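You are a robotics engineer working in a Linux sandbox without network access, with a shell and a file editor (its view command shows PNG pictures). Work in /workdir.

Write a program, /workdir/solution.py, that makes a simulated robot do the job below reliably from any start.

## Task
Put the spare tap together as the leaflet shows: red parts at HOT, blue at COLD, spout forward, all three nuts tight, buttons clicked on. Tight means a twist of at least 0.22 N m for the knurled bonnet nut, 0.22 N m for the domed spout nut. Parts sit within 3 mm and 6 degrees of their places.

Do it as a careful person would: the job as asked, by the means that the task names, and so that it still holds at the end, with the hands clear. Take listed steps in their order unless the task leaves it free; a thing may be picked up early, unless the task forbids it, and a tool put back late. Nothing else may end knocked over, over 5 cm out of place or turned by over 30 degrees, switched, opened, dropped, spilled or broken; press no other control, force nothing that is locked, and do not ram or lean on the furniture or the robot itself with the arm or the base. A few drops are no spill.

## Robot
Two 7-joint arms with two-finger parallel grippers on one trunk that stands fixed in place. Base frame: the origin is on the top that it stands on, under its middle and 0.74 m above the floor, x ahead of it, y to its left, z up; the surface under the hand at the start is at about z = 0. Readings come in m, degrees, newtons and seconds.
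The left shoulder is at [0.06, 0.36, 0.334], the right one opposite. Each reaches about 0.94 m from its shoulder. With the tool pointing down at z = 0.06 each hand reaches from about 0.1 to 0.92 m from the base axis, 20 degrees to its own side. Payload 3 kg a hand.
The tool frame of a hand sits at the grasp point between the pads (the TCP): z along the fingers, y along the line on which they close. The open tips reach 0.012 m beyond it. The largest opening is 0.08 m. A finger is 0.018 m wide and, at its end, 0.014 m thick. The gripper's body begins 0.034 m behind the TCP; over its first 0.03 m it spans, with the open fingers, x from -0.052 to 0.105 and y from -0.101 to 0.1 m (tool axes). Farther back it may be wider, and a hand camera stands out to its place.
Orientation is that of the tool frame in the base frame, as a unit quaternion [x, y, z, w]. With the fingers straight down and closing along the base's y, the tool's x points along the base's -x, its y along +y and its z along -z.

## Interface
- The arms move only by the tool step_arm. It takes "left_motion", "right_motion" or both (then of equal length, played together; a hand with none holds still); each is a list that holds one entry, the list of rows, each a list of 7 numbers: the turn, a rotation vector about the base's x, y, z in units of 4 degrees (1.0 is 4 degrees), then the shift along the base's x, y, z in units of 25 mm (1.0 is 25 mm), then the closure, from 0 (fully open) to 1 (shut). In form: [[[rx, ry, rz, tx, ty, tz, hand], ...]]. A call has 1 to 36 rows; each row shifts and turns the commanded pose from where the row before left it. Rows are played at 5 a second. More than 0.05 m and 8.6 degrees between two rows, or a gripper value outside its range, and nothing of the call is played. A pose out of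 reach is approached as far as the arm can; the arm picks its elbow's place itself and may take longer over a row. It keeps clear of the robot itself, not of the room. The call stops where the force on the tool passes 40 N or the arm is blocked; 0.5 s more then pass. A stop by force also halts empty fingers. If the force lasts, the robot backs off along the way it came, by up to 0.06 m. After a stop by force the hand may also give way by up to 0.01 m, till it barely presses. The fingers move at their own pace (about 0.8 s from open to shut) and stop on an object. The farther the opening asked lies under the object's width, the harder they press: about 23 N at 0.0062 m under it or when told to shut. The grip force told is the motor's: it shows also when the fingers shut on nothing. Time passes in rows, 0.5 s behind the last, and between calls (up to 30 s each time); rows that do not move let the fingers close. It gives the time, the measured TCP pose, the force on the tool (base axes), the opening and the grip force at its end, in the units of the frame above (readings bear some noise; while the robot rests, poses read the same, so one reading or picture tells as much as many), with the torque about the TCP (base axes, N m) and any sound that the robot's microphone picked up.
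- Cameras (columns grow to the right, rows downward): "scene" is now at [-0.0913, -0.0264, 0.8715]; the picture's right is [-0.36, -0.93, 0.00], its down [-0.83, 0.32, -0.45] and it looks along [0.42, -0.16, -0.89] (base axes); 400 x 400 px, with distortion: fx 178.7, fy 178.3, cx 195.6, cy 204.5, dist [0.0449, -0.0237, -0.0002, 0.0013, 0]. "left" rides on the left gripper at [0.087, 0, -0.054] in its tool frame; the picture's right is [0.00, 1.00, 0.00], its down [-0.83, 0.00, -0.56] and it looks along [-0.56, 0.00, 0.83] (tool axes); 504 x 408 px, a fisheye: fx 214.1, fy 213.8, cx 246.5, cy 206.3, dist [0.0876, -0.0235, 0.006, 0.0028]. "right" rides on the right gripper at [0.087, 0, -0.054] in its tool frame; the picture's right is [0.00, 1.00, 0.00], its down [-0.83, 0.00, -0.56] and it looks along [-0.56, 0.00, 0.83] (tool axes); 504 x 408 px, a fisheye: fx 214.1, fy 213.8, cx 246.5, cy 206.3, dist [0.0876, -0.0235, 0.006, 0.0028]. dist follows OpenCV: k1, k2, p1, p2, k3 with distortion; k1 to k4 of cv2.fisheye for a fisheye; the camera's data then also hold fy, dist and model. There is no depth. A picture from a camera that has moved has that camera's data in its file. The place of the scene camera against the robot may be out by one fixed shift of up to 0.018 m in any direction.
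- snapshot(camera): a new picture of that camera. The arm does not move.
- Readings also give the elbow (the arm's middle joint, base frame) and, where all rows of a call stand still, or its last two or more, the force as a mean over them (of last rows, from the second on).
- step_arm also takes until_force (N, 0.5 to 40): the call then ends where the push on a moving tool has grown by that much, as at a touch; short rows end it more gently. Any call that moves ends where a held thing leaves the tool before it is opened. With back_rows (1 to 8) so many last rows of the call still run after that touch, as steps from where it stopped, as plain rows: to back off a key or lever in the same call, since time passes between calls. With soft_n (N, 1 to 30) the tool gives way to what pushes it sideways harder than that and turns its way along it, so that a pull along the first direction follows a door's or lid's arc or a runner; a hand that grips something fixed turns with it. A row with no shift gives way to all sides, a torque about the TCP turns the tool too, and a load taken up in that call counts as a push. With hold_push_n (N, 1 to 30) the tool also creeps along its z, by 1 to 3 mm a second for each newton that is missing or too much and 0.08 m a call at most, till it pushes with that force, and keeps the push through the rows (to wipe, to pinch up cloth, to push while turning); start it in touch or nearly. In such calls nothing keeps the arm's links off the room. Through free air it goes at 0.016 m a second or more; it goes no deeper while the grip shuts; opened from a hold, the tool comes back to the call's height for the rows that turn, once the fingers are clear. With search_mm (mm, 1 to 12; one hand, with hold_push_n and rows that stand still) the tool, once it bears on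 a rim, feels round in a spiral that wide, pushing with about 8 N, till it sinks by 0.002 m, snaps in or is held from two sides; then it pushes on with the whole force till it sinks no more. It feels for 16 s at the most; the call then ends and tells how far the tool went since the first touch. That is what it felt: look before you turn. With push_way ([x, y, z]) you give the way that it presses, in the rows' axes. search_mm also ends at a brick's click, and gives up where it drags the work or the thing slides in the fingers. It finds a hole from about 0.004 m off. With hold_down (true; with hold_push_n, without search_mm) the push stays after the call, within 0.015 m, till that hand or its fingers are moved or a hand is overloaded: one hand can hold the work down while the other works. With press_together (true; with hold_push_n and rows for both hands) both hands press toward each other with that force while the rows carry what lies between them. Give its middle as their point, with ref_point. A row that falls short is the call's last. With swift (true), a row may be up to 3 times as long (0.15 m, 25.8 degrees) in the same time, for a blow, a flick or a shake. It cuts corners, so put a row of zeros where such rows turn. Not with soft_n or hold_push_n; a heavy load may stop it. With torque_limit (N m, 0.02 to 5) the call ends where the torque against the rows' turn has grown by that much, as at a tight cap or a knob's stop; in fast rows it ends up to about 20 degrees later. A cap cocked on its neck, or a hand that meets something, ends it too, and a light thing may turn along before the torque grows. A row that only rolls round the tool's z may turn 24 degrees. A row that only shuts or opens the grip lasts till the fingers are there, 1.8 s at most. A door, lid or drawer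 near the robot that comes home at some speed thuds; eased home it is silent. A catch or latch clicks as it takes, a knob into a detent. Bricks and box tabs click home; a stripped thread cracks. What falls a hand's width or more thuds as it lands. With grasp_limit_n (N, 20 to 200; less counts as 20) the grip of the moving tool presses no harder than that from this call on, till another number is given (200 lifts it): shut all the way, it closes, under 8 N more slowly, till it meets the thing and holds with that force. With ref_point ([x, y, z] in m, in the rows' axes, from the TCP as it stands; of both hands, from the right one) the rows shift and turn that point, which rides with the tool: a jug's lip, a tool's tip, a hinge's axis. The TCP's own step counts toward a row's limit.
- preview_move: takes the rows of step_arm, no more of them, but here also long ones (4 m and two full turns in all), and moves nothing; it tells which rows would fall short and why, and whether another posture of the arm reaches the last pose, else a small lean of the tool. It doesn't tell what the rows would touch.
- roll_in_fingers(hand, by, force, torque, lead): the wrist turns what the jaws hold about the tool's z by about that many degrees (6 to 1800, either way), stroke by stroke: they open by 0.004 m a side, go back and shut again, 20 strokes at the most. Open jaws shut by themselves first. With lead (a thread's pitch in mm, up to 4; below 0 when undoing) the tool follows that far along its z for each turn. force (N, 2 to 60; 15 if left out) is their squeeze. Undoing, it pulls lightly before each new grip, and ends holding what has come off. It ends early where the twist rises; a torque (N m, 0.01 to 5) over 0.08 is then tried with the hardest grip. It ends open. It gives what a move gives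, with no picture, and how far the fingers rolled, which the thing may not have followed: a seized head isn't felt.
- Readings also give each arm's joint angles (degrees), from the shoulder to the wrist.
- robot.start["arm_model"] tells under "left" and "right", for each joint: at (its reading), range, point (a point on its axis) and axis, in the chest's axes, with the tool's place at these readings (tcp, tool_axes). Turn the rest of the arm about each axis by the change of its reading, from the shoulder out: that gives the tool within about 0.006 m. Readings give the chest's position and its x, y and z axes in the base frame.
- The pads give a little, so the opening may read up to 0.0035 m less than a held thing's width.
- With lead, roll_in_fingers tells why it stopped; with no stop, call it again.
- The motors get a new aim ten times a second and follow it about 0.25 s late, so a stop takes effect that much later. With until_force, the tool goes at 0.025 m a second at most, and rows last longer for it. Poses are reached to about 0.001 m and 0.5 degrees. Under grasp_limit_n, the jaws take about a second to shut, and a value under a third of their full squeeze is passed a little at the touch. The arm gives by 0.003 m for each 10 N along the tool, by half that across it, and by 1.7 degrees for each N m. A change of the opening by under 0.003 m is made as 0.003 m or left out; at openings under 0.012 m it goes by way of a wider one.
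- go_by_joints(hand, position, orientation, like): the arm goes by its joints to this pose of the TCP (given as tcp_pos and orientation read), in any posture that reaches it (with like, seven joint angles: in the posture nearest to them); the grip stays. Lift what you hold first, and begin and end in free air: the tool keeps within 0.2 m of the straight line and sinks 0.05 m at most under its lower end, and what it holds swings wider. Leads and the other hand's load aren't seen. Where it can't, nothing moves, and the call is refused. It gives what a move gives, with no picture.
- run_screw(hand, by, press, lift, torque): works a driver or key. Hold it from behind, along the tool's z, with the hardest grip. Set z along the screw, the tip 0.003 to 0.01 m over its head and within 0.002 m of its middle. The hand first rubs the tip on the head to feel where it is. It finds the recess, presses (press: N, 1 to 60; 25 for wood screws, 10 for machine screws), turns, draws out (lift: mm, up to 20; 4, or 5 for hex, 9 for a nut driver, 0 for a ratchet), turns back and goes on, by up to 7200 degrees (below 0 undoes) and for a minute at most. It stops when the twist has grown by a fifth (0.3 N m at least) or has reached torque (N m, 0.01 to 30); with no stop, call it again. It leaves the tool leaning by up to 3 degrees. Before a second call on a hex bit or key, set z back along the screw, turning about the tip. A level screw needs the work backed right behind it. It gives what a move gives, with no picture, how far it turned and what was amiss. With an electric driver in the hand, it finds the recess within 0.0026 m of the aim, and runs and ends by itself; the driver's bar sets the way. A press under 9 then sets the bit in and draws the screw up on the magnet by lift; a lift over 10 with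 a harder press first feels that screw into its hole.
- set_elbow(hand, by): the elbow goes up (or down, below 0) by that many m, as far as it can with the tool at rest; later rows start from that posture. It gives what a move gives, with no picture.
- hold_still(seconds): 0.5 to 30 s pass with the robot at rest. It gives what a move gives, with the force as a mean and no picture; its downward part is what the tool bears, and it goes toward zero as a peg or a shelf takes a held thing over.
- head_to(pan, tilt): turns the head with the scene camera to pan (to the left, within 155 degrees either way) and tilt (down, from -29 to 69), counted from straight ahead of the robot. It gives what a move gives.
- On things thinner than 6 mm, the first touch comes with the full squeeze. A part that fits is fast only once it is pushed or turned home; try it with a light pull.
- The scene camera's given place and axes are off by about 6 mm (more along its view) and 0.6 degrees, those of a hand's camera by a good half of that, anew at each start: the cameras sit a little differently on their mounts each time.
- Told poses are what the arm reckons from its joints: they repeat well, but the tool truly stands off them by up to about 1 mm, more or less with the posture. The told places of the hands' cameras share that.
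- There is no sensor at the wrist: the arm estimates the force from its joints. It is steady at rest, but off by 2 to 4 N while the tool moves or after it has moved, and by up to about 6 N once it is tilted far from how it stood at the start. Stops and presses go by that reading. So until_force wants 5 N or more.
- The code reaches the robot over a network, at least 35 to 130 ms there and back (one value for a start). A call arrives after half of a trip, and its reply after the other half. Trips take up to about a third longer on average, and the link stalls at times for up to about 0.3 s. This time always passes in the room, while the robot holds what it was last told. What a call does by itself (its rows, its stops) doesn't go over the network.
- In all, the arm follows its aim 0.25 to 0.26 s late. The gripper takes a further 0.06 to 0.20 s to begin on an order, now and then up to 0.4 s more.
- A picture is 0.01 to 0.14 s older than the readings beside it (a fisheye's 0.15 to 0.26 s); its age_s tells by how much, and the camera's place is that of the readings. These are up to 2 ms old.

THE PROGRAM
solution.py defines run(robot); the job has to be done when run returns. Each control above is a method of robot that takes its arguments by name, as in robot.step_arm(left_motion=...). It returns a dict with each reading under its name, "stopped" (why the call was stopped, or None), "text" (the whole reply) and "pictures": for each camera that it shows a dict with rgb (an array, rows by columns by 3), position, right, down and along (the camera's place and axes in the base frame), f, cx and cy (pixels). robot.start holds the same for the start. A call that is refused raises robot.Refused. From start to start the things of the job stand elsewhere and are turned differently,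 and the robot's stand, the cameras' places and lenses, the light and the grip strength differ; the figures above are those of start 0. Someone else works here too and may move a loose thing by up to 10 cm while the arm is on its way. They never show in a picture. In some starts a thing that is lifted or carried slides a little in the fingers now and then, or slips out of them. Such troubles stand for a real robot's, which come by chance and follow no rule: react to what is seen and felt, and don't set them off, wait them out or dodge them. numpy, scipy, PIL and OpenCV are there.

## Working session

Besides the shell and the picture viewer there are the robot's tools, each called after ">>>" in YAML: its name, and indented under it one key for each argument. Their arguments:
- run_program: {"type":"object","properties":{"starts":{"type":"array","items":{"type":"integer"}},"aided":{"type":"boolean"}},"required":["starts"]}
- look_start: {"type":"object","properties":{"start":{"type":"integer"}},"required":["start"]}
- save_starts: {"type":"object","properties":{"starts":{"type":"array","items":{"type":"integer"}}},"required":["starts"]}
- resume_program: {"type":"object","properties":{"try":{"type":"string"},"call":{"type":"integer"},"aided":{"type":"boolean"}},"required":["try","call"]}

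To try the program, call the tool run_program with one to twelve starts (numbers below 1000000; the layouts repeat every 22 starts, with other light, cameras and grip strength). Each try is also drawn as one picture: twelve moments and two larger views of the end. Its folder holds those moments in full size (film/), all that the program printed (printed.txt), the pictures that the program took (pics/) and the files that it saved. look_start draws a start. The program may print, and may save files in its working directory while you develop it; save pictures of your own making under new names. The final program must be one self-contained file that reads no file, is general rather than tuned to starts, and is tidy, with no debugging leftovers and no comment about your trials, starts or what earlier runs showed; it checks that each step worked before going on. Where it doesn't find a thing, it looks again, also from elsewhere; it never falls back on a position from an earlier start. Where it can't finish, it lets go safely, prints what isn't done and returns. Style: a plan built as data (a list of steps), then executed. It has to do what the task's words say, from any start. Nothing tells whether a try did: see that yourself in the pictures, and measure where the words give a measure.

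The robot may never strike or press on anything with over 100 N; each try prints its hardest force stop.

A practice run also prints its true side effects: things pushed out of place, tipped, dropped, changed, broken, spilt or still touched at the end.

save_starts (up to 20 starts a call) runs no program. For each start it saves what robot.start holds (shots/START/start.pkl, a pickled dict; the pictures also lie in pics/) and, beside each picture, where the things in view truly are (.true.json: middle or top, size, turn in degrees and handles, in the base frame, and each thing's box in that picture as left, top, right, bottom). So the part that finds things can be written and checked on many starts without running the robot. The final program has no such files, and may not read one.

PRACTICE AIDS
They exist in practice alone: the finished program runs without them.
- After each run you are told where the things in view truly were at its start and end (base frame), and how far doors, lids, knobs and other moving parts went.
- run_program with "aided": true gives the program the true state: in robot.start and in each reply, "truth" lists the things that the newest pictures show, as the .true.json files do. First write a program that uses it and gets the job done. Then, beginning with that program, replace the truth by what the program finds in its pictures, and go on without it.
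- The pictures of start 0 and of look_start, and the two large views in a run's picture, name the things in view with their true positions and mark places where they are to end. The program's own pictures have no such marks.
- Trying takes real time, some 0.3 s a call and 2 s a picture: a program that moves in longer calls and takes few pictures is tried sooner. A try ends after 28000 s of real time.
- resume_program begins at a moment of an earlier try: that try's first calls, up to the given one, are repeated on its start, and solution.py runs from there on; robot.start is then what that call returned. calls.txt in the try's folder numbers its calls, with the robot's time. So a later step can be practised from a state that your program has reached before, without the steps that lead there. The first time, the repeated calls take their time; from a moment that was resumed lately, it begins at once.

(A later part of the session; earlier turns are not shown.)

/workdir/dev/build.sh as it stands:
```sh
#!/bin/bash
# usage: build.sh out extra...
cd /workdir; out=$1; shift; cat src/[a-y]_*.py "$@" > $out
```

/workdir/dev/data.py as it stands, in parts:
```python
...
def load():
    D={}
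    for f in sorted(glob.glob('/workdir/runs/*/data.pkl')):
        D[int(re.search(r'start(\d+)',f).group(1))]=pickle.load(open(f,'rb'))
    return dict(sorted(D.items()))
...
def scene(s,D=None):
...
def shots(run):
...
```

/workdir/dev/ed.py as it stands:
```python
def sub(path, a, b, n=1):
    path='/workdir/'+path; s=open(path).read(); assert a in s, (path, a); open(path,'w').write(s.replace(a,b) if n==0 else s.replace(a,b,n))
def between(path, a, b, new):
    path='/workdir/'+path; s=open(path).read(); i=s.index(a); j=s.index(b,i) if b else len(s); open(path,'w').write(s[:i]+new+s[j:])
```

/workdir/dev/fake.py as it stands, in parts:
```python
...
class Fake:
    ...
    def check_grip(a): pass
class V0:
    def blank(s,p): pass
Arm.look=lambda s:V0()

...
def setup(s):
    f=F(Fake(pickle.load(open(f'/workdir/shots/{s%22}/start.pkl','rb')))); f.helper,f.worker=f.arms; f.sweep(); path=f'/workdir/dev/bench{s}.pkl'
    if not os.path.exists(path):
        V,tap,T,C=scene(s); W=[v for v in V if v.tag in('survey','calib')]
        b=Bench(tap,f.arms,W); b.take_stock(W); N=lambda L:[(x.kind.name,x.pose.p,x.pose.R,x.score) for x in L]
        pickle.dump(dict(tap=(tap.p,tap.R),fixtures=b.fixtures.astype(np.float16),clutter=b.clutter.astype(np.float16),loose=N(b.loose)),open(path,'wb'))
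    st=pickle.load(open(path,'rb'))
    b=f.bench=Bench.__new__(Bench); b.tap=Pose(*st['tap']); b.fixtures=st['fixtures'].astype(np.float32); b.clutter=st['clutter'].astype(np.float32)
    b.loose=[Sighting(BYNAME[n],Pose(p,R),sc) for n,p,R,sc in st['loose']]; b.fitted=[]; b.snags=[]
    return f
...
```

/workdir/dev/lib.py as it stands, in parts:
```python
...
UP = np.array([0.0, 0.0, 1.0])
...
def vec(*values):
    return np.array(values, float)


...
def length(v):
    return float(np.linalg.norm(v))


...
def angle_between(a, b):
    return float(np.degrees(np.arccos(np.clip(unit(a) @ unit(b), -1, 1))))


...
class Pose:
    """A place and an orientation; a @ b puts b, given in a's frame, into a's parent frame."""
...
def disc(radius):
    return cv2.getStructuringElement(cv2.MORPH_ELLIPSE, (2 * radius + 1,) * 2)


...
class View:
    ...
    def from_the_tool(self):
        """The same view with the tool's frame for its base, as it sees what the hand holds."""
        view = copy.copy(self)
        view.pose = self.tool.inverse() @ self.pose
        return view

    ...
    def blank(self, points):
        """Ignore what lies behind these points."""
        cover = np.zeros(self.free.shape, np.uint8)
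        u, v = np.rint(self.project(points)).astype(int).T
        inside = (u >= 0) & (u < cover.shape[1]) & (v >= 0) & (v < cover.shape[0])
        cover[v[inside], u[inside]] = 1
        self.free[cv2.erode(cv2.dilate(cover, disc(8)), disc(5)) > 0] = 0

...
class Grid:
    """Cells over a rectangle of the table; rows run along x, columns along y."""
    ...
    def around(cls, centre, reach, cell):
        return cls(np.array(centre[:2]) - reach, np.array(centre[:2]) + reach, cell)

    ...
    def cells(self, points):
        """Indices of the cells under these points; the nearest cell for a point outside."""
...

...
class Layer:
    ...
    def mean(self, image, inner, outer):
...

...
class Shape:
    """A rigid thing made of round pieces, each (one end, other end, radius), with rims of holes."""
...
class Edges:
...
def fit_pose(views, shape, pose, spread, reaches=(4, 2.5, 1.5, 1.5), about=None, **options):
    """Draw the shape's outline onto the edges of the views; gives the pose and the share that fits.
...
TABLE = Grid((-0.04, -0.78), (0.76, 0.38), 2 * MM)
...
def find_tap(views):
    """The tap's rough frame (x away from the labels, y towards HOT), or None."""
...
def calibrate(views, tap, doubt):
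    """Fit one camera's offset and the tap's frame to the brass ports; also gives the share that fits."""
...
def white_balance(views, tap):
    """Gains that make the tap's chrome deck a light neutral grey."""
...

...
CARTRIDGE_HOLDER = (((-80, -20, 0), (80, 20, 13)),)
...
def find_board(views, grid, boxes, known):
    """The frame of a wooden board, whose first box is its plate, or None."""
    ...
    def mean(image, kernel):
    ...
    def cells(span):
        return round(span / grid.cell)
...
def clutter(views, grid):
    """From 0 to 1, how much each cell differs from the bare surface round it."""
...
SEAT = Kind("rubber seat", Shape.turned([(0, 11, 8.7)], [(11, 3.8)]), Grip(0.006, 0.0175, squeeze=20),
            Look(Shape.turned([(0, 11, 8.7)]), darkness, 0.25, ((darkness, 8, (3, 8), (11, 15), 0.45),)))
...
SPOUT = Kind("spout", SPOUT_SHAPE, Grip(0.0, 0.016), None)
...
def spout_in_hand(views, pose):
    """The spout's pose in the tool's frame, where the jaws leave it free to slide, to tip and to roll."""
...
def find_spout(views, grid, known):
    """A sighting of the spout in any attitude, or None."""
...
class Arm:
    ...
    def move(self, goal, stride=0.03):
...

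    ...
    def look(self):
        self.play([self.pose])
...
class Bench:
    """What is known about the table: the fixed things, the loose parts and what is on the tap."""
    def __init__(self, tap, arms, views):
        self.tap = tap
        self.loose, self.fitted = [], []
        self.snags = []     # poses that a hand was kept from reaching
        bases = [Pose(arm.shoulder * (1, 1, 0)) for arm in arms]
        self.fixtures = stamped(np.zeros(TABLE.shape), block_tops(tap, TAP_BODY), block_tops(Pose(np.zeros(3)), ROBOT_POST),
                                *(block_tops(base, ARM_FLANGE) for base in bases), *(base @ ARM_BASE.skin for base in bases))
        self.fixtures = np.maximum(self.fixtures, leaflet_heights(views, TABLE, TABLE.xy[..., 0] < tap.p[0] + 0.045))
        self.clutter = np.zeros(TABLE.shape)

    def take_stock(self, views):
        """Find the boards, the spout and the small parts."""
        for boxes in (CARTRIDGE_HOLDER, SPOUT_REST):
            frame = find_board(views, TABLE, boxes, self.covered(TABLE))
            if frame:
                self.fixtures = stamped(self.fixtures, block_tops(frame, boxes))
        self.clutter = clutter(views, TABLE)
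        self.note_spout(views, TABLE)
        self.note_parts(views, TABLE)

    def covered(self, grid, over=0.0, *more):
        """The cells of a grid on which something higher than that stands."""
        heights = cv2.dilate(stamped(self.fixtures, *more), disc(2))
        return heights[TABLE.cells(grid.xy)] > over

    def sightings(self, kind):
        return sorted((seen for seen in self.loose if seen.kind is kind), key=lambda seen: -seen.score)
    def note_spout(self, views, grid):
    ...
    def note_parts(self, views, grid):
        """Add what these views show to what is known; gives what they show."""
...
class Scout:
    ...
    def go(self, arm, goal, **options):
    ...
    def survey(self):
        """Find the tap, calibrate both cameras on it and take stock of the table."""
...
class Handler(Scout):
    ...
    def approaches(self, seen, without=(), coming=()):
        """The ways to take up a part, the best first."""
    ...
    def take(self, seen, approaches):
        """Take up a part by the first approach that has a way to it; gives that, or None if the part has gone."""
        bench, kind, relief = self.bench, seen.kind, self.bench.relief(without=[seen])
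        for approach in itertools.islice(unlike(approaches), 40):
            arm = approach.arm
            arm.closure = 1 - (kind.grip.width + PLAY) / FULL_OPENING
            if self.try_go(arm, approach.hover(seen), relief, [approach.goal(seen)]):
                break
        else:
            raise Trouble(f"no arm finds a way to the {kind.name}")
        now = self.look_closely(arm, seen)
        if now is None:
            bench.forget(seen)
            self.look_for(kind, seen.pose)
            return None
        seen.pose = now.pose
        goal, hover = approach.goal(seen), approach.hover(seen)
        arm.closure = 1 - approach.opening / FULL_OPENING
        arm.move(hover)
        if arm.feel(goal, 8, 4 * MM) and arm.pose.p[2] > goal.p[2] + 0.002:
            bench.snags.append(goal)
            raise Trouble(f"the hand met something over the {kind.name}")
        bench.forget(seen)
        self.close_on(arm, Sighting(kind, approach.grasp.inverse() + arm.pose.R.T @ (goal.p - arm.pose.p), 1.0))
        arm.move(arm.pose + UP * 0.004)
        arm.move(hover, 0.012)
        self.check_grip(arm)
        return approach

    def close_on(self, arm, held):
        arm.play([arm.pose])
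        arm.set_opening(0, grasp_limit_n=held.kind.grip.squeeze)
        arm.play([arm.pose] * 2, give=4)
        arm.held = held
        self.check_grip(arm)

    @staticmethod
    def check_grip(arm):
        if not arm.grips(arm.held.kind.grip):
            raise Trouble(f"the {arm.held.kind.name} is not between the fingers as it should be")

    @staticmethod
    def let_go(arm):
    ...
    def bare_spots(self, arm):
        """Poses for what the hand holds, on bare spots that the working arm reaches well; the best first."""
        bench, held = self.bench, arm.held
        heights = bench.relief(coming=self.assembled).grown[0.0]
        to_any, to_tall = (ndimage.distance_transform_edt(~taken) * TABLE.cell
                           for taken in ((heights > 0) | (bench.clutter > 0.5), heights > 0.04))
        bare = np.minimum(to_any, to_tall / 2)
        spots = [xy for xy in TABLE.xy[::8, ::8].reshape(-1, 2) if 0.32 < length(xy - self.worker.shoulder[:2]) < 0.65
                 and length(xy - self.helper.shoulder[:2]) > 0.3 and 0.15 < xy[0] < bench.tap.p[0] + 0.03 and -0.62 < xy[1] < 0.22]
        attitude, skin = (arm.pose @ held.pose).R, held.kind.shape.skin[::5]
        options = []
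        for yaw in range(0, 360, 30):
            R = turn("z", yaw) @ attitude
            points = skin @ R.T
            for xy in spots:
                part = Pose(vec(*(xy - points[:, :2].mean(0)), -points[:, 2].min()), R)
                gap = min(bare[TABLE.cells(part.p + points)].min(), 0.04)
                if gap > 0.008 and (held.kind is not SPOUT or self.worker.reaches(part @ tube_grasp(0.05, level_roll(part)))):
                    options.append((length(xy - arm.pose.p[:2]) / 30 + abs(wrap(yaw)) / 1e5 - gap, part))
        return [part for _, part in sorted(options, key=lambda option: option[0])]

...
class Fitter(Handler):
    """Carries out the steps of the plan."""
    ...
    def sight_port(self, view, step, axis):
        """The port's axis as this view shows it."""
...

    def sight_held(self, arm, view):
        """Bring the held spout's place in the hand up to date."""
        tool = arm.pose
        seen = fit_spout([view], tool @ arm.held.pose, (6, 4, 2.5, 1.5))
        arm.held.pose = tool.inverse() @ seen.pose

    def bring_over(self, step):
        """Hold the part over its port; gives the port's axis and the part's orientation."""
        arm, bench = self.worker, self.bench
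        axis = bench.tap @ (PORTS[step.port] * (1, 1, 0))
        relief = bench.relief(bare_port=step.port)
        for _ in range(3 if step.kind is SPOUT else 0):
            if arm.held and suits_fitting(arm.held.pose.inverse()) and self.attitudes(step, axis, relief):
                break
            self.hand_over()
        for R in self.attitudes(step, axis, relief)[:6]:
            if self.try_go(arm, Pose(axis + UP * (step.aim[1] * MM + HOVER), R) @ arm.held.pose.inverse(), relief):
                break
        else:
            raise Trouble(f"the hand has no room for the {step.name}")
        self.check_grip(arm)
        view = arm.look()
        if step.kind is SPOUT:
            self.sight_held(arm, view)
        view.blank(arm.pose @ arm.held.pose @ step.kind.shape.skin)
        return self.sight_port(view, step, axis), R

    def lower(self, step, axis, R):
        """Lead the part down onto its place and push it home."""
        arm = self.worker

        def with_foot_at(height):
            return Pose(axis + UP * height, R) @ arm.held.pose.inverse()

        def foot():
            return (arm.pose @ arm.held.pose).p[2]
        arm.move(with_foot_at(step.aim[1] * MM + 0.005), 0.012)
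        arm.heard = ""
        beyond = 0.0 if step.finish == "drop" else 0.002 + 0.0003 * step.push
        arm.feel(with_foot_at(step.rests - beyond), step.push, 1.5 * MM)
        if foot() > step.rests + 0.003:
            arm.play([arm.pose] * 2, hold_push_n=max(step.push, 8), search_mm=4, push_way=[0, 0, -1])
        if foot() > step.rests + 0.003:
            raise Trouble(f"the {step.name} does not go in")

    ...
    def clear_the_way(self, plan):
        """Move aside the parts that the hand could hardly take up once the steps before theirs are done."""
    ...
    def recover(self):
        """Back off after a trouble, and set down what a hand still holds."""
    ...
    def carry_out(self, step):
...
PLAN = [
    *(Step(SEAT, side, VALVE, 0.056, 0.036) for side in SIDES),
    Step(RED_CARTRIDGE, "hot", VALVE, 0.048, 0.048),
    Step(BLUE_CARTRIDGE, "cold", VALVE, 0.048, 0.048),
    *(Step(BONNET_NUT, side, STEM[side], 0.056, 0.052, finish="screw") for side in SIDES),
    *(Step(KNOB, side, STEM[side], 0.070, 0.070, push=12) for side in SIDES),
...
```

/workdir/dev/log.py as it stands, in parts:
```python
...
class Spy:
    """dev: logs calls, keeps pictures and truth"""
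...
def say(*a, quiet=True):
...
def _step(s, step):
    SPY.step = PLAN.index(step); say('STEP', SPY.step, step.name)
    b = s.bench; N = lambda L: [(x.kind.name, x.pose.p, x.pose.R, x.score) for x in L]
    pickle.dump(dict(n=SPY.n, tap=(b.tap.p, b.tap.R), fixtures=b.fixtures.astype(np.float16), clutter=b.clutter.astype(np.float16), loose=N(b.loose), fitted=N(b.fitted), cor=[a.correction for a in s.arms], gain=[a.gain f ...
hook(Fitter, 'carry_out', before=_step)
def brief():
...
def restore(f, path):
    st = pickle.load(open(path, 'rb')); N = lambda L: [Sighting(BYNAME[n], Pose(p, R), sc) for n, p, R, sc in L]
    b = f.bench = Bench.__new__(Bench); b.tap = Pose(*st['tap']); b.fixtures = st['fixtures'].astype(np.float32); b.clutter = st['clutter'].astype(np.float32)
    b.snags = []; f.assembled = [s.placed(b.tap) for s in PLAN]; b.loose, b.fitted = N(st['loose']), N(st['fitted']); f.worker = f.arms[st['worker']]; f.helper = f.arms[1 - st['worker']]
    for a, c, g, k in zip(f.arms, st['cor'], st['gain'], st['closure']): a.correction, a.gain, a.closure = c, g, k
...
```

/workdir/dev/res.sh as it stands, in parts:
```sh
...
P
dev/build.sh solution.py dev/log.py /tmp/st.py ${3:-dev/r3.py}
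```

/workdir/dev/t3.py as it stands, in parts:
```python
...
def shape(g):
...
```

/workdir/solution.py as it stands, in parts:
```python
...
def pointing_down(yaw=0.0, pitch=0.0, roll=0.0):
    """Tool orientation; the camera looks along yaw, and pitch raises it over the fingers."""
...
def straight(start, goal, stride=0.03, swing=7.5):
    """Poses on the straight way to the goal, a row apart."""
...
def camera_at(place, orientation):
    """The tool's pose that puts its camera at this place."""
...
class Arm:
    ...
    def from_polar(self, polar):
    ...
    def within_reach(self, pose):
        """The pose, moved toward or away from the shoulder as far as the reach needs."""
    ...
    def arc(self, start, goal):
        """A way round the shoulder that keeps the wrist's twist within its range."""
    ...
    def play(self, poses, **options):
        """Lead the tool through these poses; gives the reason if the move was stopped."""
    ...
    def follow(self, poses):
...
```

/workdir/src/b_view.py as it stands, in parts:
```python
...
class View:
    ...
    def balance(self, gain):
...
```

```bash
cd /workdir/dev; cat > t23.py <<'E'
from data import *
D=load(); sets=[]
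for s in D:
    V,tap,T,C=scene(s,D); t=[t for t in T if 'swivel' in t['name']][0]
    W=[v for v in V if v.tag=='spout' and v.side=='right'][:4]
    if len(W)<2: continue
    seen=find_spout(W,Grid.around(t['centre'],.2,.002),np.zeros(Grid.around(t['centre'],.2,.002).shape,bool))
    if seen: sets.append([W,seen.pose]); print(s,len(W),round(seen.score,2),t['tilt'],round(angle_between(seen.pose.R[:,2],UP)),end=';')
V=[v for v in shots('027_start1') if v.held and v.held.kind is SPOUT]
for W in ([V[0]],[V[1]],V[2:4],V[4:6]):
    P=spout_in_hand(W[-1:],W[0].held.pose)[0]; sets.append([[v.from_the_tool() for v in W],P])
def mk(p):
    R,H,c,b,z0,x1,z1,x2,z2,x3,z3,x4,z4,r,ra=p
    return Shape([((0,0,0),(0,0,H-c),R),((16,0,z0),(x1,0,z1),r),((x1,0,z1),(x2,0,z2),r),((x2,0,z2),(x3,0,z3),r),((x3,0,z3),(x4,0,z4),ra),((0,0,H-c),(0,0,H),R-c)],[((0,0,0),b),((0,0,H),b)])
def ev(p,upd=False):
    sh=mk(p); tot=[]
    for S in sets:
        Q,s=fit_pose(S[0],sh,S[1],[.003]*3+[.1]*3,(2.5,1.5)); tot.append(s)
        if upd: S[1]=Q
    return np.mean(tot)
p=np.array([18.9,30.5,.8,13.8,15,156,60,163,55.3,166.4,44.7,168.4,31,8,9.5]); st=np.array([.2,.6,.3,.3,1,2,1.5,1.5,1.5,1,1.5,1,1.5,.3,.3])
best=ev(p,True); best=ev(p); print(best)
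for rnd in range(4):
    for i in range(len(p)):
        for d in (1,-1):
            q=p.copy(); q[i]+=d*st[i]; e=ev(q); ok=False
            while e>best: p,best,ok=q,e,True; q=p.copy(); q[i]+=d*st[i]; e=ev(q)
            if ok: break
    ev(p,True); best=ev(p); print(round(best,4),p.round(2).tolist(),flush=True)
    if rnd: st*=.6
print([round(angle_between(S[1].R[:,2],UP)) for S in sets])
E
(timeout 3000 python t23.py > /tmp/t23.txt 2>&1 &) 
cd /workdir; PYTHONPATH=dev python - <<'E'
from ed import *
between('src/k_fit.py','    def sight_held(self','    def bring_over(','')
between('src/k_fit.py','        self.check_grip(arm)\n        view = arm.look()','    def lower(','''        self.check_grip(arm)
        views = [arm.look()]
        if step.kind is SPOUT:
            hover = arm.pose
            arm.move(hover + vec(0, 0.04, 0.015))
            views.append(arm.look())
            arm.move(hover)
            self.sight_held(arm, views)
        views[-1].blank(views[-1].tool @ arm.held.pose @ step.kind.shape.skin)
        return self.sight_port(views[-1], step, axis), R

    def sight_held(self, arm, views):
        """Bring the held spout's place in the hand up to date."""
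        arm.held.pose, _ = spout_in_hand(views, arm.held.pose)

''')
sub('src/j_handle.py','''and length(xy - self.helper.shoulder[:2]) > 0.3 and 0.15 < xy[0] < bench.tap.p[0] + 0.03 and -0.62 < xy[1] < 0.22]''',
 '''and length(xy - self.helper.shoulder[:2]) > 0.3 and 0.15 < xy[0] < bench.tap.p[0] + 0.03 and xy[1] < 0.22]''')
sub('src/j_handle.py','''(heights > 0) | (bench.clutter > 0.5), heights''','''(heights > 0) | (bench.clutter > 0.5) | ~bench.top, heights''')
sub('src/h_bench.py','''        self.note_parts(views, TABLE)

''','''        self.note_parts(views, TABLE)
        standing = [seen.pose.p for seen in self.loose if seen.score > 0.55 and seen.kind not in (SEAT, SPOUT)]
        standing = np.concatenate([np.stack(TABLE.cells(np.reshape(standing, (-1, 3))), 1),
                                   np.argwhere((self.fixtures > 0) & (TABLE.xy[..., 0] < self.tap.p[0] + 0.05))])
        hull = cv2.convexHull(standing[:, ::-1].astype(np.int32))
        self.top = cv2.dilate(cv2.fillConvexPoly(np.zeros(TABLE.shape, np.uint8), hull, 1), disc(15)) > 0

''')
sub('src/h_bench.py','''        self.clutter = np.zeros(TABLE.shape)
''','''        self.clutter = np.zeros(TABLE.shape)
        self.top = np.zeros(TABLE.shape, bool)      # where the table is known to be, as things stand round it
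''')
sub('dev/log.py',"clutter=b.clutter.astype(np.float16),","clutter=b.clutter.astype(np.float16), top=b.top,")
sub('dev/log.py',"    b.snags = []; f.ass","    b.top = st.get('top', TABLE.xy[..., 1] > -0.5); b.snags = []; f.ass")
sub('dev/fake.py',"b.fitted=[]; b.snags=[]","b.fitted=[]; b.snags=[]; b.top=TABLE.xy[...,1]>-.55")
sub('dev/fake.py',"class V0:\n","class V0:\n    tool=Pose(np.zeros(3))\n")
E
cat > dev/r1.py <<'E'


def run(robot):
    global SPY
    SPY = Spy(robot); f = Fitter(SPY); failed = 0
    try:
        f.survey(); f.clear_the_way(PLAN)
        for step in PLAN:
            for k in range(3):
                try:
                    f.carry_out(step); break
                except Trouble:
                    say(SPY.step, brief(), quiet=False); f.recover()
            else:
                failed += 1
                if failed > 1: return
        f.go(f.worker, f.worker.parking); say('finished', quiet=False)
    except Exception:
        say(SPY.step, brief(), quiet=False)
E
dev/build.sh dev/lib.py; (cd dev; python fake.py 4); dev/build.sh solution.py dev/log.py dev/r1.py
```

```text
START 4: r ring 333 -123 L0 c0;cleared 24s
r seat 395 85 L0 c0;|r seat 97 84 L15 c2;|r cartridge 441 133 L0 c0;|r cartridge 441 246 L0 c0;|r nut 175 35 L0 c0;|r nut 330 122 L0 c0;|r knob 92 21 L45 c24;r knob 264 116 L0 c0;|r knob 358 16 L0 c0;|r button 315 -174 L0 c0;|r button 205 -206 L30 c3;|r diverter 449 42 L0 c0;|r ring 312 196 L0 c0;|r spout 389 -456 L23 c1;|r ring 174 -150 L30 c3;|r nut 563 109 L0 c1;|
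```

>>> run_program:
  starts: [2,3,4,5,6,7,9,10]
  aided: true

```text
start 2: the simulator could not run this start; take another

start 3: the simulator could not run this start; take another

start 4: the simulator could not run this start; take another

start 5: the program ran to its end; ended at 64 s after 43 calls; force stops 1, the hardest at 40 N; side effects: none; picture: runs/029_start5/film.png
truly, at the start (base frame, m): rubber valve seat middle [0.304, 0.069, 0.006], turned 167.0 degrees; red cartridge middle [0.237, 0.111, 0.03], turned 160.0 degrees; acrylic knob middle [0.077, -0.165, 0.016], turned 84.0 degrees; rubber valve seat middle [0.296, -0.01, 0.006], turned 4.0 degrees; blue cartridge middle [0.399, 0.13, 0.03], turned -3.0 degrees; acrylic knob middle [0.288, -0.071, 0.016], turned -149.0 degrees; nylon bearing ring middle [0.156, -0.152, 0.004], turned 76.0 degrees; nylon bearing ring middle [0.198, -0.262, 0.004], turned 11.0 degrees; swivel spout middle [0.256, -0.348, 0.029], turned 179.0 degrees; knurled bonnet nut middle [0.136, 0.112, 0.008], turned 93.0 degrees; red index button middle [0.245, -0.143, 0.005], turned -40.0 degrees; knurled bonnet nut middle [0.343, 0.249, 0.008], turned -145.0 degrees; blue index button middle [0.314, -0.218, 0.005], turned 23.0 degrees; domed spout nut middle [0.368, 0.069, 0.013], turned -62.0 degrees; tap leaflet middle [0.565, -0.152, 0.133], turned -94.0 degrees; can opener leaflet middle [0.579, 0.44, 0.133], turned -90.0 degrees
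truly, at the end (base frame, m): rubber valve seat middle [0.304, 0.069, 0.006], turned 167.0 degrees; red cartridge middle [0.237, 0.111, 0.03], turned 160.0 degrees; acrylic knob middle [0.077, -0.165, 0.016], turned 84.0 degrees; rubber valve seat middle [0.296, -0.01, 0.006], turned 4.0 degrees; blue cartridge middle [0.399, 0.13, 0.03], turned -3.0 degrees; acrylic knob middle [0.288, -0.071, 0.016], turned -149.0 degrees; spray diverter middle [0.237, 0.194, 0.017], turned -7.0 degrees; nylon bearing ring middle [0.156, -0.152, 0.004], turned 76.0 degrees; nylon bearing ring middle [0.198, -0.262, 0.004], turned 11.0 degrees; swivel spout middle [0.256, -0.348, 0.029], turned 179.0 degrees; knurled bonnet nut middle [0.136, 0.112, 0.008], turned 93.0 degrees; red index button middle [0.245, -0.143, 0.005], turned -40.0 degrees; knurled bonnet nut middle [0.343, 0.249, 0.008], turned -145.0 degrees; blue index button middle [0.314, -0.218, 0.005], turned 23.0 degrees; domed spout nut middle [0.368, 0.069, 0.013], turned -62.0 degrees; pump leaflet middle [0.579, -0.728, 0.133], turned -90.0 degrees
[43 64s] None Trouble: the right arm was stopped: stopped in row 3 (right hand): the force on the tool passed its limit at 40 N (the readings are from after the stop); the commanded pose is now the measured one @ survey:1244 > sweep:1235 > follow:1015

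start 6: the simulator could not run this start; take another

start 7: the simulator could not run this start; take another

start 9: the simulator could not run this start; take another

start 10: the simulator could not run this start; take another
```

```bash
cd /workdir; cat /tmp/t23.txt; ls runs | tail -4; tail -8 runs/029_start5/calls.log | cut -c1-170; free -g | head -2; uptime; df -h /workdir /tmp | tail -2
```

```text
1 4 0.22 61 65;3 4 0.22 17 16;4 4 0.24 5 132;8 4 0.27 61 65;10 4 0.31 108 110;11 4 0.38 168 168;17 4 0.28 18 149;0.32256106354973535
0.3257 [18.9, 30.5, 0.8, 13.8, 15.0, 158.0, 60.0, 163.0, 55.3, 166.4, 44.7, 166.4, 31.0, 8.0, 9.5]
0.352 [18.9, 29.9, -0.1, 13.8, 15.0, 158.0, 60.0, 163.0, 55.3, 165.4, 44.7, 166.4, 31.0, 8.0, 9.5]
0.3571 [18.78, 29.9, -0.1, 13.8, 14.4, 158.0, 60.0, 163.0, 55.3, 165.4, 44.7, 166.4, 31.0, 8.0, 9.68]
029_start5
029_start6
029_start7
029_start9
37 59 sweep r 7 rz-0 dz71.5 c0.00  [ 503.  -379.6  281.2] F [-1.8 -0.8  1.9] Tz0.12 op79.9 gf0  
38 60 sweep r 1 rz0 dz0.0 c0.00  [ 502.8 -379.5  281.2] F [-1.7 -0.8  2. ] Tz0.13 op79.9 gf0  
39 snapshot {'camera': 'right'} []
40 62 sweep r 7 rz-10 dz-1.1 c0.00  [ 462.9 -591.1  279.6] F [ 0.9 -0.5  1.2] Tz-0.12 op79.9 gf0  
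41 62 sweep r 1 rz0 dz0.0 c0.00  [ 462.8 -591.3  279.6] F [ 0.9 -0.4  1.2] Tz-0.10 op79.9 gf0  
42 snapshot {'camera': 'right'} []
43 64 sweep r 9 rz-30 dz-69.8 c0.00  [ 427.  -601.5  268.1] F [ 0.4 -1.4  2. ] Tz-0.13 op79.9 gf0 ['stopped in row 3 (right hand): the force on the tool passed '] 
## [43 64s] None Trouble: the right arm was stopped: stopped in row 3 (right hand): the force on the tool passed its limit at 40 N (the readings are from after the stop);
               total        used        free      shared  buff/cache   available
Mem:               3           1           2           0           0           2
 04:03:14 up  4:22,  0 users,  load average: 15.26, 18.80, 10.95
/dev/vda        252G  2.4G   79G   3% /
/dev/vda        252G  2.4G   79G   3% /
```

```bash
cd /workdir; ls runs/029_start5/film | tail -4; python -c "
import cv2,glob,numpy as np
f=sorted(glob.glob('runs/029_start5/film/*'))
im=cv2.imread('runs/029_start5/film.png'); cv2.imwrite('/tmp/a.png',im[600:1000,100:1240])"
```

```text
08_50s.png
09_56s.png
10_62s.png
11_64s.png
```

View /tmp/a.png

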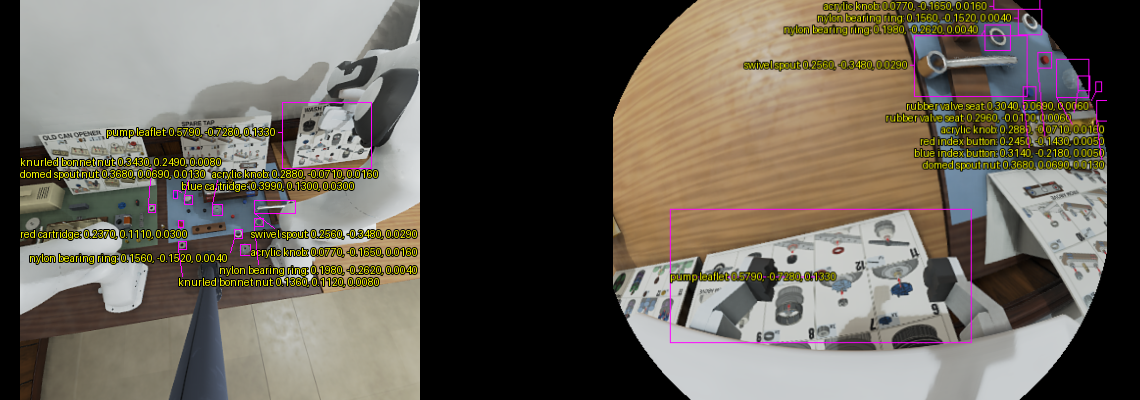

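```bash
cd /workdir; for d in runs/029*; do echo $d $(ls $d | tr '\n' ' '); tail -1 $d/calls.log | cut -c1-120; done; dmesg 2>/dev/null | tail -5; ps aux --sort=-rss | head -5 | cut -c1-150; cat /tmp/t23.txt | tail -2
```

```text
runs/029_start10 calls.log pics printed.txt shots.pkl solution.py
90 snapshot {'camera': 'right'} []
runs/029_start2 calls.log pics printed.txt shots.pkl solution.py
88 snapshot {'camera': 'right'} []
runs/029_start3 calls.log pics printed.txt shots.pkl solution.py
88 snapshot {'camera': 'right'} []
runs/029_start4 calls.log pics printed.txt shots.pkl solution.py
91 snapshot {'camera': 'right'} []
runs/029_start5 calls.log calls.txt film film.png pics printed.txt shots.pkl solution.py
## [43 64s] None Trouble: the right arm was stopped: stopped in row 3 (right hand): the force on the tool passed its lim
runs/029_start6 calls.log pics printed.txt shots.pkl solution.py
89 snapshot {'camera': 'right'} []
runs/029_start7 calls.log pics printed.txt shots.pkl solution.py
86 snapshot {'camera': 'right'} []
runs/029_start9 calls.log pics printed.txt shots.pkl solution.py
90 snapshot {'camera': 'right'} []
USER       PID %CPU %MEM    VSZ   RSS TTY      STAT START   TIME COMMAND
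root         1  0.4  0.3  65780 13400 ?        S<Ll Dec24   1:08 /process_api --firecracker-init --addr 0.0.0.0:2024 --max-ws-buffer-size 32768 --bloc
agent     6481  100  0.1   7112  4164 ?        R    04:03   0:00 ps aux --sort=-rss
agent      447  0.0  0.0   6148  3652 ?        Ss   Dec24   0:00 bash /dev/fd/3
0.3611 [18.85, 29.47, -0.1, 13.8, 14.4, 158.0, 60.0, 163.0, 55.3, 165.4, 44.7, 166.4, 31.0, 8.0, 9.68]
[65, 17, 133, 63, 107, 168, 149, 116, 17, 163, 163]
```

```bash
cd /workdir/dev; cat > t24.py <<'E'
from data import *
import resource, cProfile, pstats
def rss(): return resource.getrusage(resource.RUSAGE_SELF).ru_maxrss//1024
print('rss0',rss()); V=shots('029_start2'); print(len(V),'views',rss())
from fake import Fake
f=Fitter(Fake(pickle.load(open('/workdir/shots/2/start.pkl','rb'))))
S=[v for v in V if v.tag=='sweep']; C=[v for v in V if v.tag!='sweep' and v.side=='right']
def T(name,fn):
    t=time.process_time(); w=time.time(); r=fn(); print(name,'cpu %.1f wall %.1f'%(time.process_time()-t,time.time()-w),'rss',rss()); return r
tap=T('tap',lambda:find_tap(S)); g=white_balance(S,tap); [v.balance(g) for v in V]
b=T('bench',lambda:Bench(tap,f.arms,S)); cor,tap,sh=T('cal',lambda:calibrate(C,tap,.005))
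W=S+C
T('board',lambda:find_board(W,TABLE,CARTRIDGE_HOLDER,b.covered(TABLE))); T('clutter',lambda:clutter(W,TABLE)); T('spout',lambda:b.note_spout(W,TABLE)); T('parts',lambda:b.note_parts(W,TABLE))
f.bench=b; f.helper,f.worker=f.arms; T('approaches',lambda:[f.approaches(x) for x in b.loose])
E
python t24.py
```

```text
rss0 124
21 views 252
tap cpu 4.2 wall 5.1 rss 314
bench cpu 1.4 wall 1.7 rss 411
cal cpu 0.2 wall 0.2 rss 411
board cpu 10.5 wall 11.0 rss 461
clutter cpu 1.8 wall 2.5 rss 461
spout cpu 30.2 wall 32.3 rss 590
parts cpu 26.0 wall 31.6 rss 590
approaches cpu 27.0 wall 28.1 rss 590
```

```bash
cd /workdir; python -c "
import cv2,glob,numpy as np,json
a=[cv2.imread(f) for f in sorted(glob.glob('runs/029_start5/film/*'))[-2:]]
print(a[0].shape); b=cv2.imread('shots/5/pics/000_scene.png')
cv2.imwrite('/tmp/a.png',np.hstack([cv2.resize(x[:,:x.shape[0]],(420,420)) for x in a+[b]]))"; cd dev; python -c "
from data import *
for v in shots('029_start5')[-3:]: print(v.arm.p,v.pic['q'],v.arm.R[:,2])"; cat fk.py
```

```text
(400, 640, 3)
[ 0.31 -0.36  0.21] [  1.2 -21.6  -1.  159.1  -0.2  74.6   0.2] [-0.53  0.   -0.85]
[ 0.5  -0.38  0.28] [  0.1  -2.8  -2.2 127.   -1.   75.6  -1.6] [-0.34 -0.   -0.94]
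[ 0.46 -0.59  0.28] [-12.6   0.4 -15.  123.6  -5.8  75.3 -15.3] [-0.34  0.06 -0.94]
import numpy as np, pickle
from scipy.spatial.transform import Rotation as Rot
M=pickle.load(open('/workdir/shots/0/start.pkl','rb'))['arm_model']
def fk(side,q):
    m=M[side]; R=np.eye(3); t=np.array([0,0,0.334]); pts=[]
    for a,p,at,qi in zip(m['axis'],m['point'],m['at'],q):
        p=np.array(p); pts.append(R@p+t)
        r=Rot.from_rotvec(np.array(a)*(qi-at),degrees=True).as_matrix()
        t=t+R@(p-r@p); R=R@r
    return R@np.array(m['tcp'])+t, R@np.array(m['tool_axes']).T, np.array(pts)
if __name__=='__main__':
    for q4 in (6,20,27,40,60,150,160,165,170,174):
        p,R,pts=fk('right',[0,0,0,q4,0,60,0]); print(q4,np.linalg.norm(pts[4]-pts[0]).round(4),(R.T@(pts[4]-p)).round(4))
```

View /tmp/a.png

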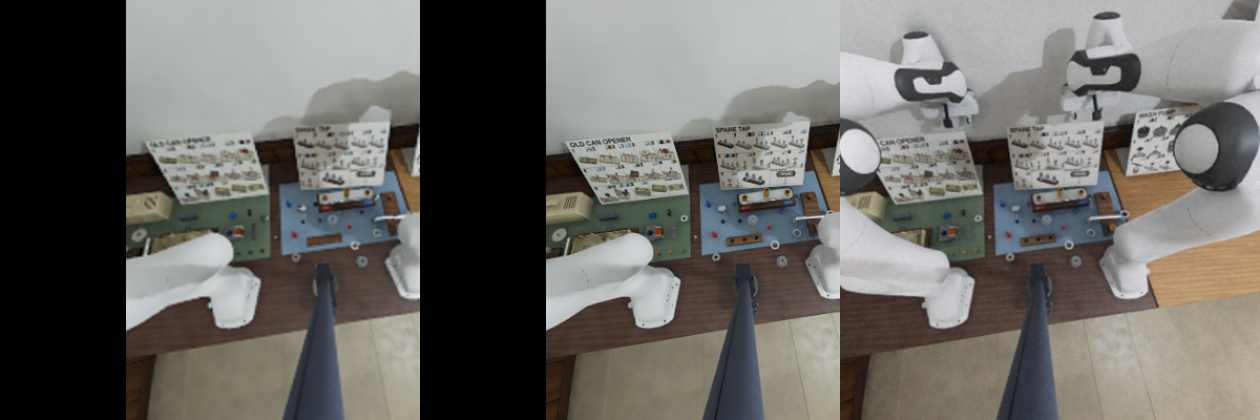

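```bash
cd /workdir; cat > dev/r2.py <<'E'


def run(robot):
    global SPY
    SPY = Spy(robot); f = Fitter(SPY); a = f.arms[1]
    start = a.pose; goal = a.within_reach(camera_at(vec(0.2, -0.58, 0.3), pointing_down(-40, 30))); path = a.arc(a.pose, goal)
    print(len(path), [round(length(p.p - q.p) * 1000) for p, q in zip([start] + path, path)])
    for p in path[:6]:
        s = a.play(straight(a.pose, p, 0.01)); print((a.pose.p * 1000).round(), a.force, SPY.q['right'].round(), s and s[:40])
    a.play(a.arc(a.pose, start)); a.play([a.pose] * 2)
    print('fast', a.play(a.arc(a.pose, goal)), SPY.q['right'].round())
E
dev/build.sh solution.py dev/log.py dev/r2.py; grep -n "" runs/029_start5/calls.txt | tail -3
```

```text
41:41 62.5 s step_arm
42:42 62.6 s snapshot
43:43 63.8 s step_arm
```

>>> resume_program:
  try: "029_start5"
  call: 42

```text
start 5: the program ran to its end; ended at 76 s after 9 calls; force stops 1, the hardest at 40 N; side effects: none; picture: runs/030_start5/film.png
truly, at the start (base frame, m): rubber valve seat middle [0.304, 0.069, 0.006], turned 167.0 degrees; red cartridge middle [0.237, 0.111, 0.03], turned 160.0 degrees; acrylic knob middle [0.077, -0.165, 0.016], turned 84.0 degrees; rubber valve seat middle [0.296, -0.01, 0.006], turned 4.0 degrees; blue cartridge middle [0.399, 0.13, 0.03], turned -3.0 degrees; acrylic knob middle [0.288, -0.071, 0.016], turned -149.0 degrees; nylon bearing ring middle [0.156, -0.152, 0.004], turned 76.0 degrees; nylon bearing ring middle [0.198, -0.262, 0.004], turned 11.0 degrees; swivel spout middle [0.256, -0.348, 0.029], turned 179.0 degrees; knurled bonnet nut middle [0.136, 0.112, 0.008], turned 93.0 degrees; red index button middle [0.245, -0.143, 0.005], turned -40.0 degrees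; knurled bonnet nut middle [0.343, 0.249, 0.008], turned -145.0 degrees; blue index button middle [0.314, -0.218, 0.005], turned 23.0 degrees; domed spout nut middle [0.368, 0.069, 0.013], turned -62.0 degrees; tap leaflet middle [0.565, -0.152, 0.133], turned -94.0 degrees; can opener leaflet middle [0.579, 0.44, 0.133], turned -90.0 degrees
truly, at the end (base frame, m): rubber valve seat middle [0.304, 0.069, 0.006], turned 167.0 degrees; red cartridge middle [0.237, 0.111, 0.03], turned 160.0 degrees; acrylic knob middle [0.077, -0.165, 0.016], turned 84.0 degrees; rubber valve seat middle [0.296, -0.01, 0.006], turned 4.0 degrees; blue cartridge middle [0.399, 0.13, 0.03], turned -3.0 degrees; acrylic knob middle [0.288, -0.071, 0.016], turned -149.0 degrees; nylon bearing ring middle [0.156, -0.152, 0.004], turned 76.0 degrees; nylon bearing ring middle [0.198, -0.262, 0.004], turned 11.0 degrees; swivel spout middle [0.256, -0.348, 0.029], turned 179.0 degrees; knurled bonnet nut middle [0.136, 0.112, 0.008], turned 93.0 degrees; red index button middle [0.245, -0.143, 0.005], turned -40.0 degrees; knurled bonnet nut middle [0.343, 0.249, 0.008], turned -145.0 degrees; blue index button middle [0.314, -0.218, 0.005], turned 23.0 degrees; domed spout nut middle [0.368, 0.069, 0.013], turned -62.0 degrees; spout rest middle [0.288, -0.36, 0.023], turned -93.0 degrees; motor rotor middle [0.26, 0.807, 0.046], turned -90.0 degrees
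8 [33, 32, 31, 30, 30, 29, 28, 28]
[ 433. -602.  271.] [ 1.  -0.6  1.5] [-14.  -2. -16. 127.  -6.  75. -14.] None
[ 404. -610.  262.] [-0.5 -1.9  0.8] [-16.  -3. -18. 131.  -7.  74. -13.] None
[ 374. -616.  254.] [-0.8 -1.4  1.6] [-17.  -5. -19. 134.  -7.  74. -12.] None
[ 345. -620.  245.] [ 0.6 -2.1  1.3] [-19.  -7. -20. 137.  -8.  74. -10.] None
[ 317. -621.  236.] [ 0.6 -0.4  0.6] [-20.  -9. -22. 140.  -9.  74.  -8.] None
[ 289. -620.  228.] [-0.5 -1.5  1.3] [-22. -10. -23. 144. -10.  74.  -6.] None
fast None [-26. -14. -26. 150. -11.  73.  -4.]
```

```bash
cd /workdir; cut -c1-200 runs/030_start5/calls.log | tail -4; tail -10 runs/030_start5/calls.txt; python -c "
import cv2,glob,numpy as np,json
a=[cv2.imread(f) for f in sorted(glob.glob('runs/029_start5/film/*'))[-2:]]
cv2.imwrite('/tmp/a.png',np.hstack([cv2.resize(x[:260,260:520],(520,520)) for x in a]))"
```

```text
6 71  r 3 rz-4 dz-8.7 c0.00  [ 289.4 -619.4  227.3] F [-0.5 -1.5  1.3] Tz-0.30 op79.9 gf0  
7 72  r 6 rz23 dz52.0 c0.00  [ 411.2 -607.6  264. ] F [-0.4 -1.7  1.6] Tz-0.08 op79.9 gf0 ['stopped in row 6 (right hand): the force on the tool passed '] 
8 74  r 2 rz0 dz0.0 c0.00  [ 410.7 -608.   264. ] F [-0.5 -1.2  2.1] Tz-0.14 op79.9 gf0  
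9 76  r 7 rz-23 dz-53.7 c0.00  [ 236.8 -611.1  211. ] F [ 0.2 -3.1  1.9] Tz-0.35 op79.9 gf0  
42 62.6 s snapshot
43 64.1 s step_arm
44 65.5 s step_arm
45 66.9 s step_arm
46 68.3 s step_arm
47 69.5 s step_arm
48 70.7 s step_arm
49 72.5 s step_arm
50 73.5 s step_arm
51 75.5 s step_arm
```

View /tmp/a.png

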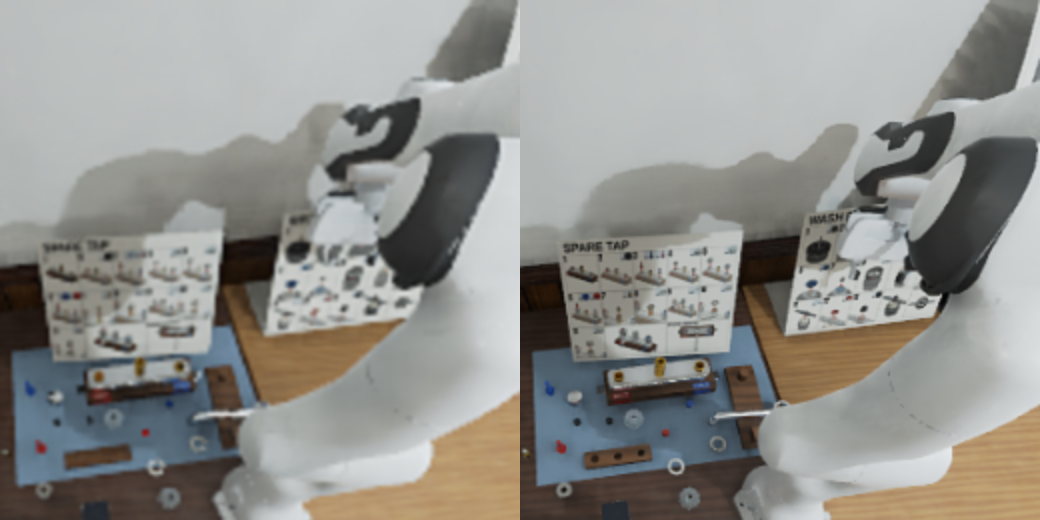

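```bash
cd /workdir; cat > dev/r2.py <<'E'


def run(robot):
    global SPY
    SPY = Spy(robot); f = Fitter(SPY); a = f.arms[1]
    robot.head_to(pan=-45, tilt=25); A = robot.snapshot(camera='scene')['pictures']['scene']['rgb']
    start = a.pose; goal = a.within_reach(camera_at(vec(0.2, -0.58, 0.3), pointing_down(-40, 30)))
    for k in range(4):
        for g in (goal, start):
            s = a.play(a.arc(a.pose, g)); print((a.pose.p * 1000).round(), SPY.q['right'].round(), s and s[:40]); a.play([a.pose] * 3)
    a.play(a.arc(a.pose, a.from_polar((20, .35, .25, 0, 0, 0)))); B = robot.snapshot(camera='scene')['pictures']['scene']['rgb']
    cv2.imwrite('two.png', np.hstack([A, B])[..., ::-1])
E
dev/build.sh solution.py dev/log.py dev/r2.py
```

```text
(no output)
```

>>> resume_program:
  try: "029_start5"
  call: 42

```text
start 5: the program ran to its end; ended at 86 s after 20 calls; force stops 4, the hardest at 40 N; side effects: none; picture: runs/031_start5/film.png
truly, at the start (base frame, m): rubber valve seat middle [0.304, 0.069, 0.006], turned 167.0 degrees; red cartridge middle [0.237, 0.111, 0.03], turned 160.0 degrees; acrylic knob middle [0.077, -0.165, 0.016], turned 84.0 degrees; rubber valve seat middle [0.296, -0.01, 0.006], turned 4.0 degrees; blue cartridge middle [0.399, 0.13, 0.03], turned -3.0 degrees; acrylic knob middle [0.288, -0.071, 0.016], turned -149.0 degrees; nylon bearing ring middle [0.156, -0.152, 0.004], turned 76.0 degrees; nylon bearing ring middle [0.198, -0.262, 0.004], turned 11.0 degrees; swivel spout middle [0.256, -0.348, 0.029], turned 179.0 degrees; knurled bonnet nut middle [0.136, 0.112, 0.008], turned 93.0 degrees; red index button middle [0.245, -0.143, 0.005], turned -40.0 degrees; knurled bonnet nut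 middle [0.343, 0.249, 0.008], turned -145.0 degrees; blue index button middle [0.314, -0.218, 0.005], turned 23.0 degrees; domed spout nut middle [0.368, 0.069, 0.013], turned -62.0 degrees; tap leaflet middle [0.565, -0.152, 0.133], turned -94.0 degrees; can opener leaflet middle [0.579, 0.44, 0.133], turned -90.0 degrees
truly, at the end (base frame, m): rubber valve seat middle [0.304, 0.069, 0.006], turned 167.0 degrees; red cartridge middle [0.237, 0.111, 0.03], turned 160.0 degrees; acrylic knob middle [0.077, -0.165, 0.016], turned 84.0 degrees; rubber valve seat middle [0.296, -0.01, 0.006], turned 4.0 degrees; blue cartridge middle [0.399, 0.13, 0.03], turned -3.0 degrees; acrylic knob middle [0.288, -0.071, 0.016], turned -149.0 degrees; spray diverter middle [0.237, 0.194, 0.017], turned -7.0 degrees; nylon bearing ring middle [0.156, -0.152, 0.004], turned 76.0 degrees; nylon bearing ring middle [0.198, -0.262, 0.004], turned 11.0 degrees; swivel spout middle [0.256, -0.348, 0.029], turned 179.0 degrees; knurled bonnet nut middle [0.136, 0.112, 0.008], turned 93.0 degrees; red index button middle [0.245, -0.143, 0.005], turned -40.0 degrees; knurled bonnet nut middle [0.343, 0.249, 0.008], turned -145.0 degrees; blue index button middle [0.314, -0.218, 0.005], turned 23.0 degrees; domed spout nut middle [0.368, 0.069, 0.013], turned -62.0 degrees; tap leaflet middle [0.565, -0.152, 0.133], turned -94.0 degrees
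[ 427. -602.  269.] [-14.  -2. -16. 128.  -7.  75. -13.] stopped in row 3 (right hand): the force
[ 463. -591.  280.] [-13.   0. -15. 124.  -6.  75. -16.] None
[ 424. -601.  267.] [-14.  -2. -17. 129.  -7.  75. -13.] stopped in row 3 (right hand): the force
[ 463. -592.  280.] [-13.   1. -15. 123.  -5.  76. -16.] None
[ 427. -601.  269.] [-14.  -2. -16. 128.  -6.  75. -14.] stopped in row 3 (right hand): the force
[ 463. -591.  280.] [-13.   0. -15. 124.  -5.  75. -16.] None
[ 425. -601.  268.] [-14.  -2. -17. 128.  -7.  75. -14.] stopped in row 3 (right hand): the force
[ 463. -591.  280.] [-13.   0. -15. 124.  -6.  75. -15.] None
```

View /workdir/runs/031_start5/two.png

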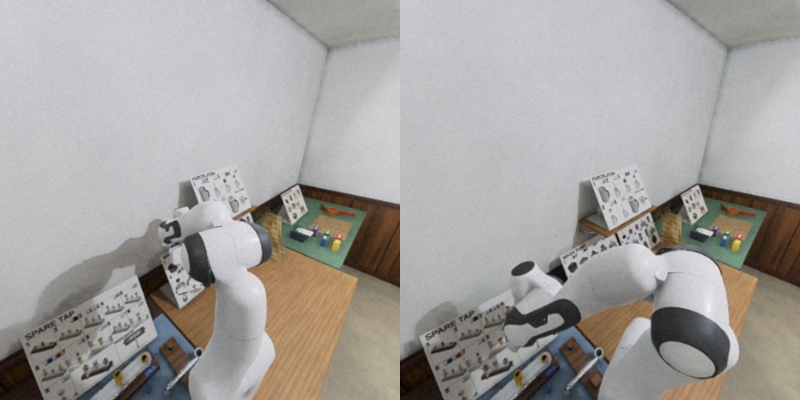

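```bash
cd /workdir; python - <<'E'
import json,glob
for s in range(20):
    T={}
    for f in glob.glob(f'shots/{s}/pics/*.true.json'):
        d=json.load(open(f)); d=d if isinstance(d,list) else d.get('things',d)
        for t in d: T[(t['name'],tuple(t.get('centre',t.get('top'))))]=t
    L=[(n.split()[0],c[0],c[1]) for n,c in T if 'leaflet' in n]
    P=[c for n,c in T if any(k in n for k in('valve seat','cartridge','knob','diverter','bearing ring','spout','bonnet','index')) and c[1]<0.4]
    print(s,[(n,c[:2]) for n,c in T if 'tap' in n and 'leaflet' not in n][:1],[l for l in L if l[0]=='tap'],'y %.2f..%.2f x %.2f..%.2f'%(min(c[1] for c in P),max(c[1] for c in P),min(c[0] for c in P),max(c[0] for c in P)))
E
cat > dev/r2.py <<'E'


def run(robot):
    global SPY
    SPY = Spy(robot); f = Fitter(SPY); a = f.arms[1]; out = []
    a.play(a.arc(a.pose, a.from_polar((-20, .35, .3, 0, 0, 45))))
    for y in (-0.35, -0.5):
        a.follow(a.arc(a.pose, camera_at(vec(0.3, y, 0.4), pointing_down(150, 45)))); a.look()
    a.play(a.arc(a.pose, a.from_polar((-20, .35, .3, 0, 0, 45)))); a.play(a.arc(a.pose, a.from_polar((-100, .35, .3, 0, 0, 45))))
    for pan in (-40, 40):
        robot.head_to(pan=pan, tilt=25); out.append(robot.snapshot(camera='scene')['pictures']['scene'])
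    pickle.dump(out, open('scene.pkl', 'wb'))
E
dev/build.sh solution.py dev/log.py dev/r2.py
```

```text
0 [] [] y -0.47..0.12 x 0.14..0.51
1 [] [('tap', 0.626, -0.21)] y -0.44..0.17 x 0.12..0.44
2 [] [('tap', 0.604, -0.191)] y -0.47..0.19 x 0.15..0.61
3 [] [('tap', 0.625, -0.207)] y -0.46..0.19 x 0.14..0.53
4 [] [('tap', 0.613, -0.174)] y -0.42..0.25 x 0.09..0.56
5 [] [('tap', 0.565, -0.152)] y -0.35..0.25 x 0.08..0.40
6 [] [('tap', 0.629, -0.15)] y -0.43..0.21 x 0.16..0.60
7 [] [('tap', 0.609, -0.153)] y -0.38..0.18 x 0.11..0.46
8 [] [('tap', 0.633, -0.103)] y -0.38..0.22 x 0.10..0.55
9 [] [('tap', 0.563, -0.219)] y -0.44..0.13 x 0.06..0.45
10 [] [('tap', 0.632, -0.236)] y -0.38..0.17 x 0.06..0.47
11 [] [('tap', 0.6, -0.396)] y -0.55..0.01 x 0.13..0.54
12 [] [('tap', 0.629, -0.2)] y -0.40..0.19 x 0.15..0.48
13 [] [('tap', 0.625, -0.187)] y -0.43..0.10 x 0.12..0.51
14 [] [] y -0.57..0.02 x 0.06..0.62
15 [] [('tap', 0.56, -0.161)] y -0.42..0.26 x 0.10..0.51
16 [] [('tap', 0.579, -0.15)] y -0.32..0.24 x 0.10..0.51
17 [] [('tap', 0.564, -0.156)] y -0.36..0.22 x 0.11..0.58
18 [] [('tap', 0.629, -0.2)] y -0.38..0.12 x 0.12..0.49
19 [] [('tap', 0.611, -0.248)] y -0.52..0.12 x 0.11..0.56
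```

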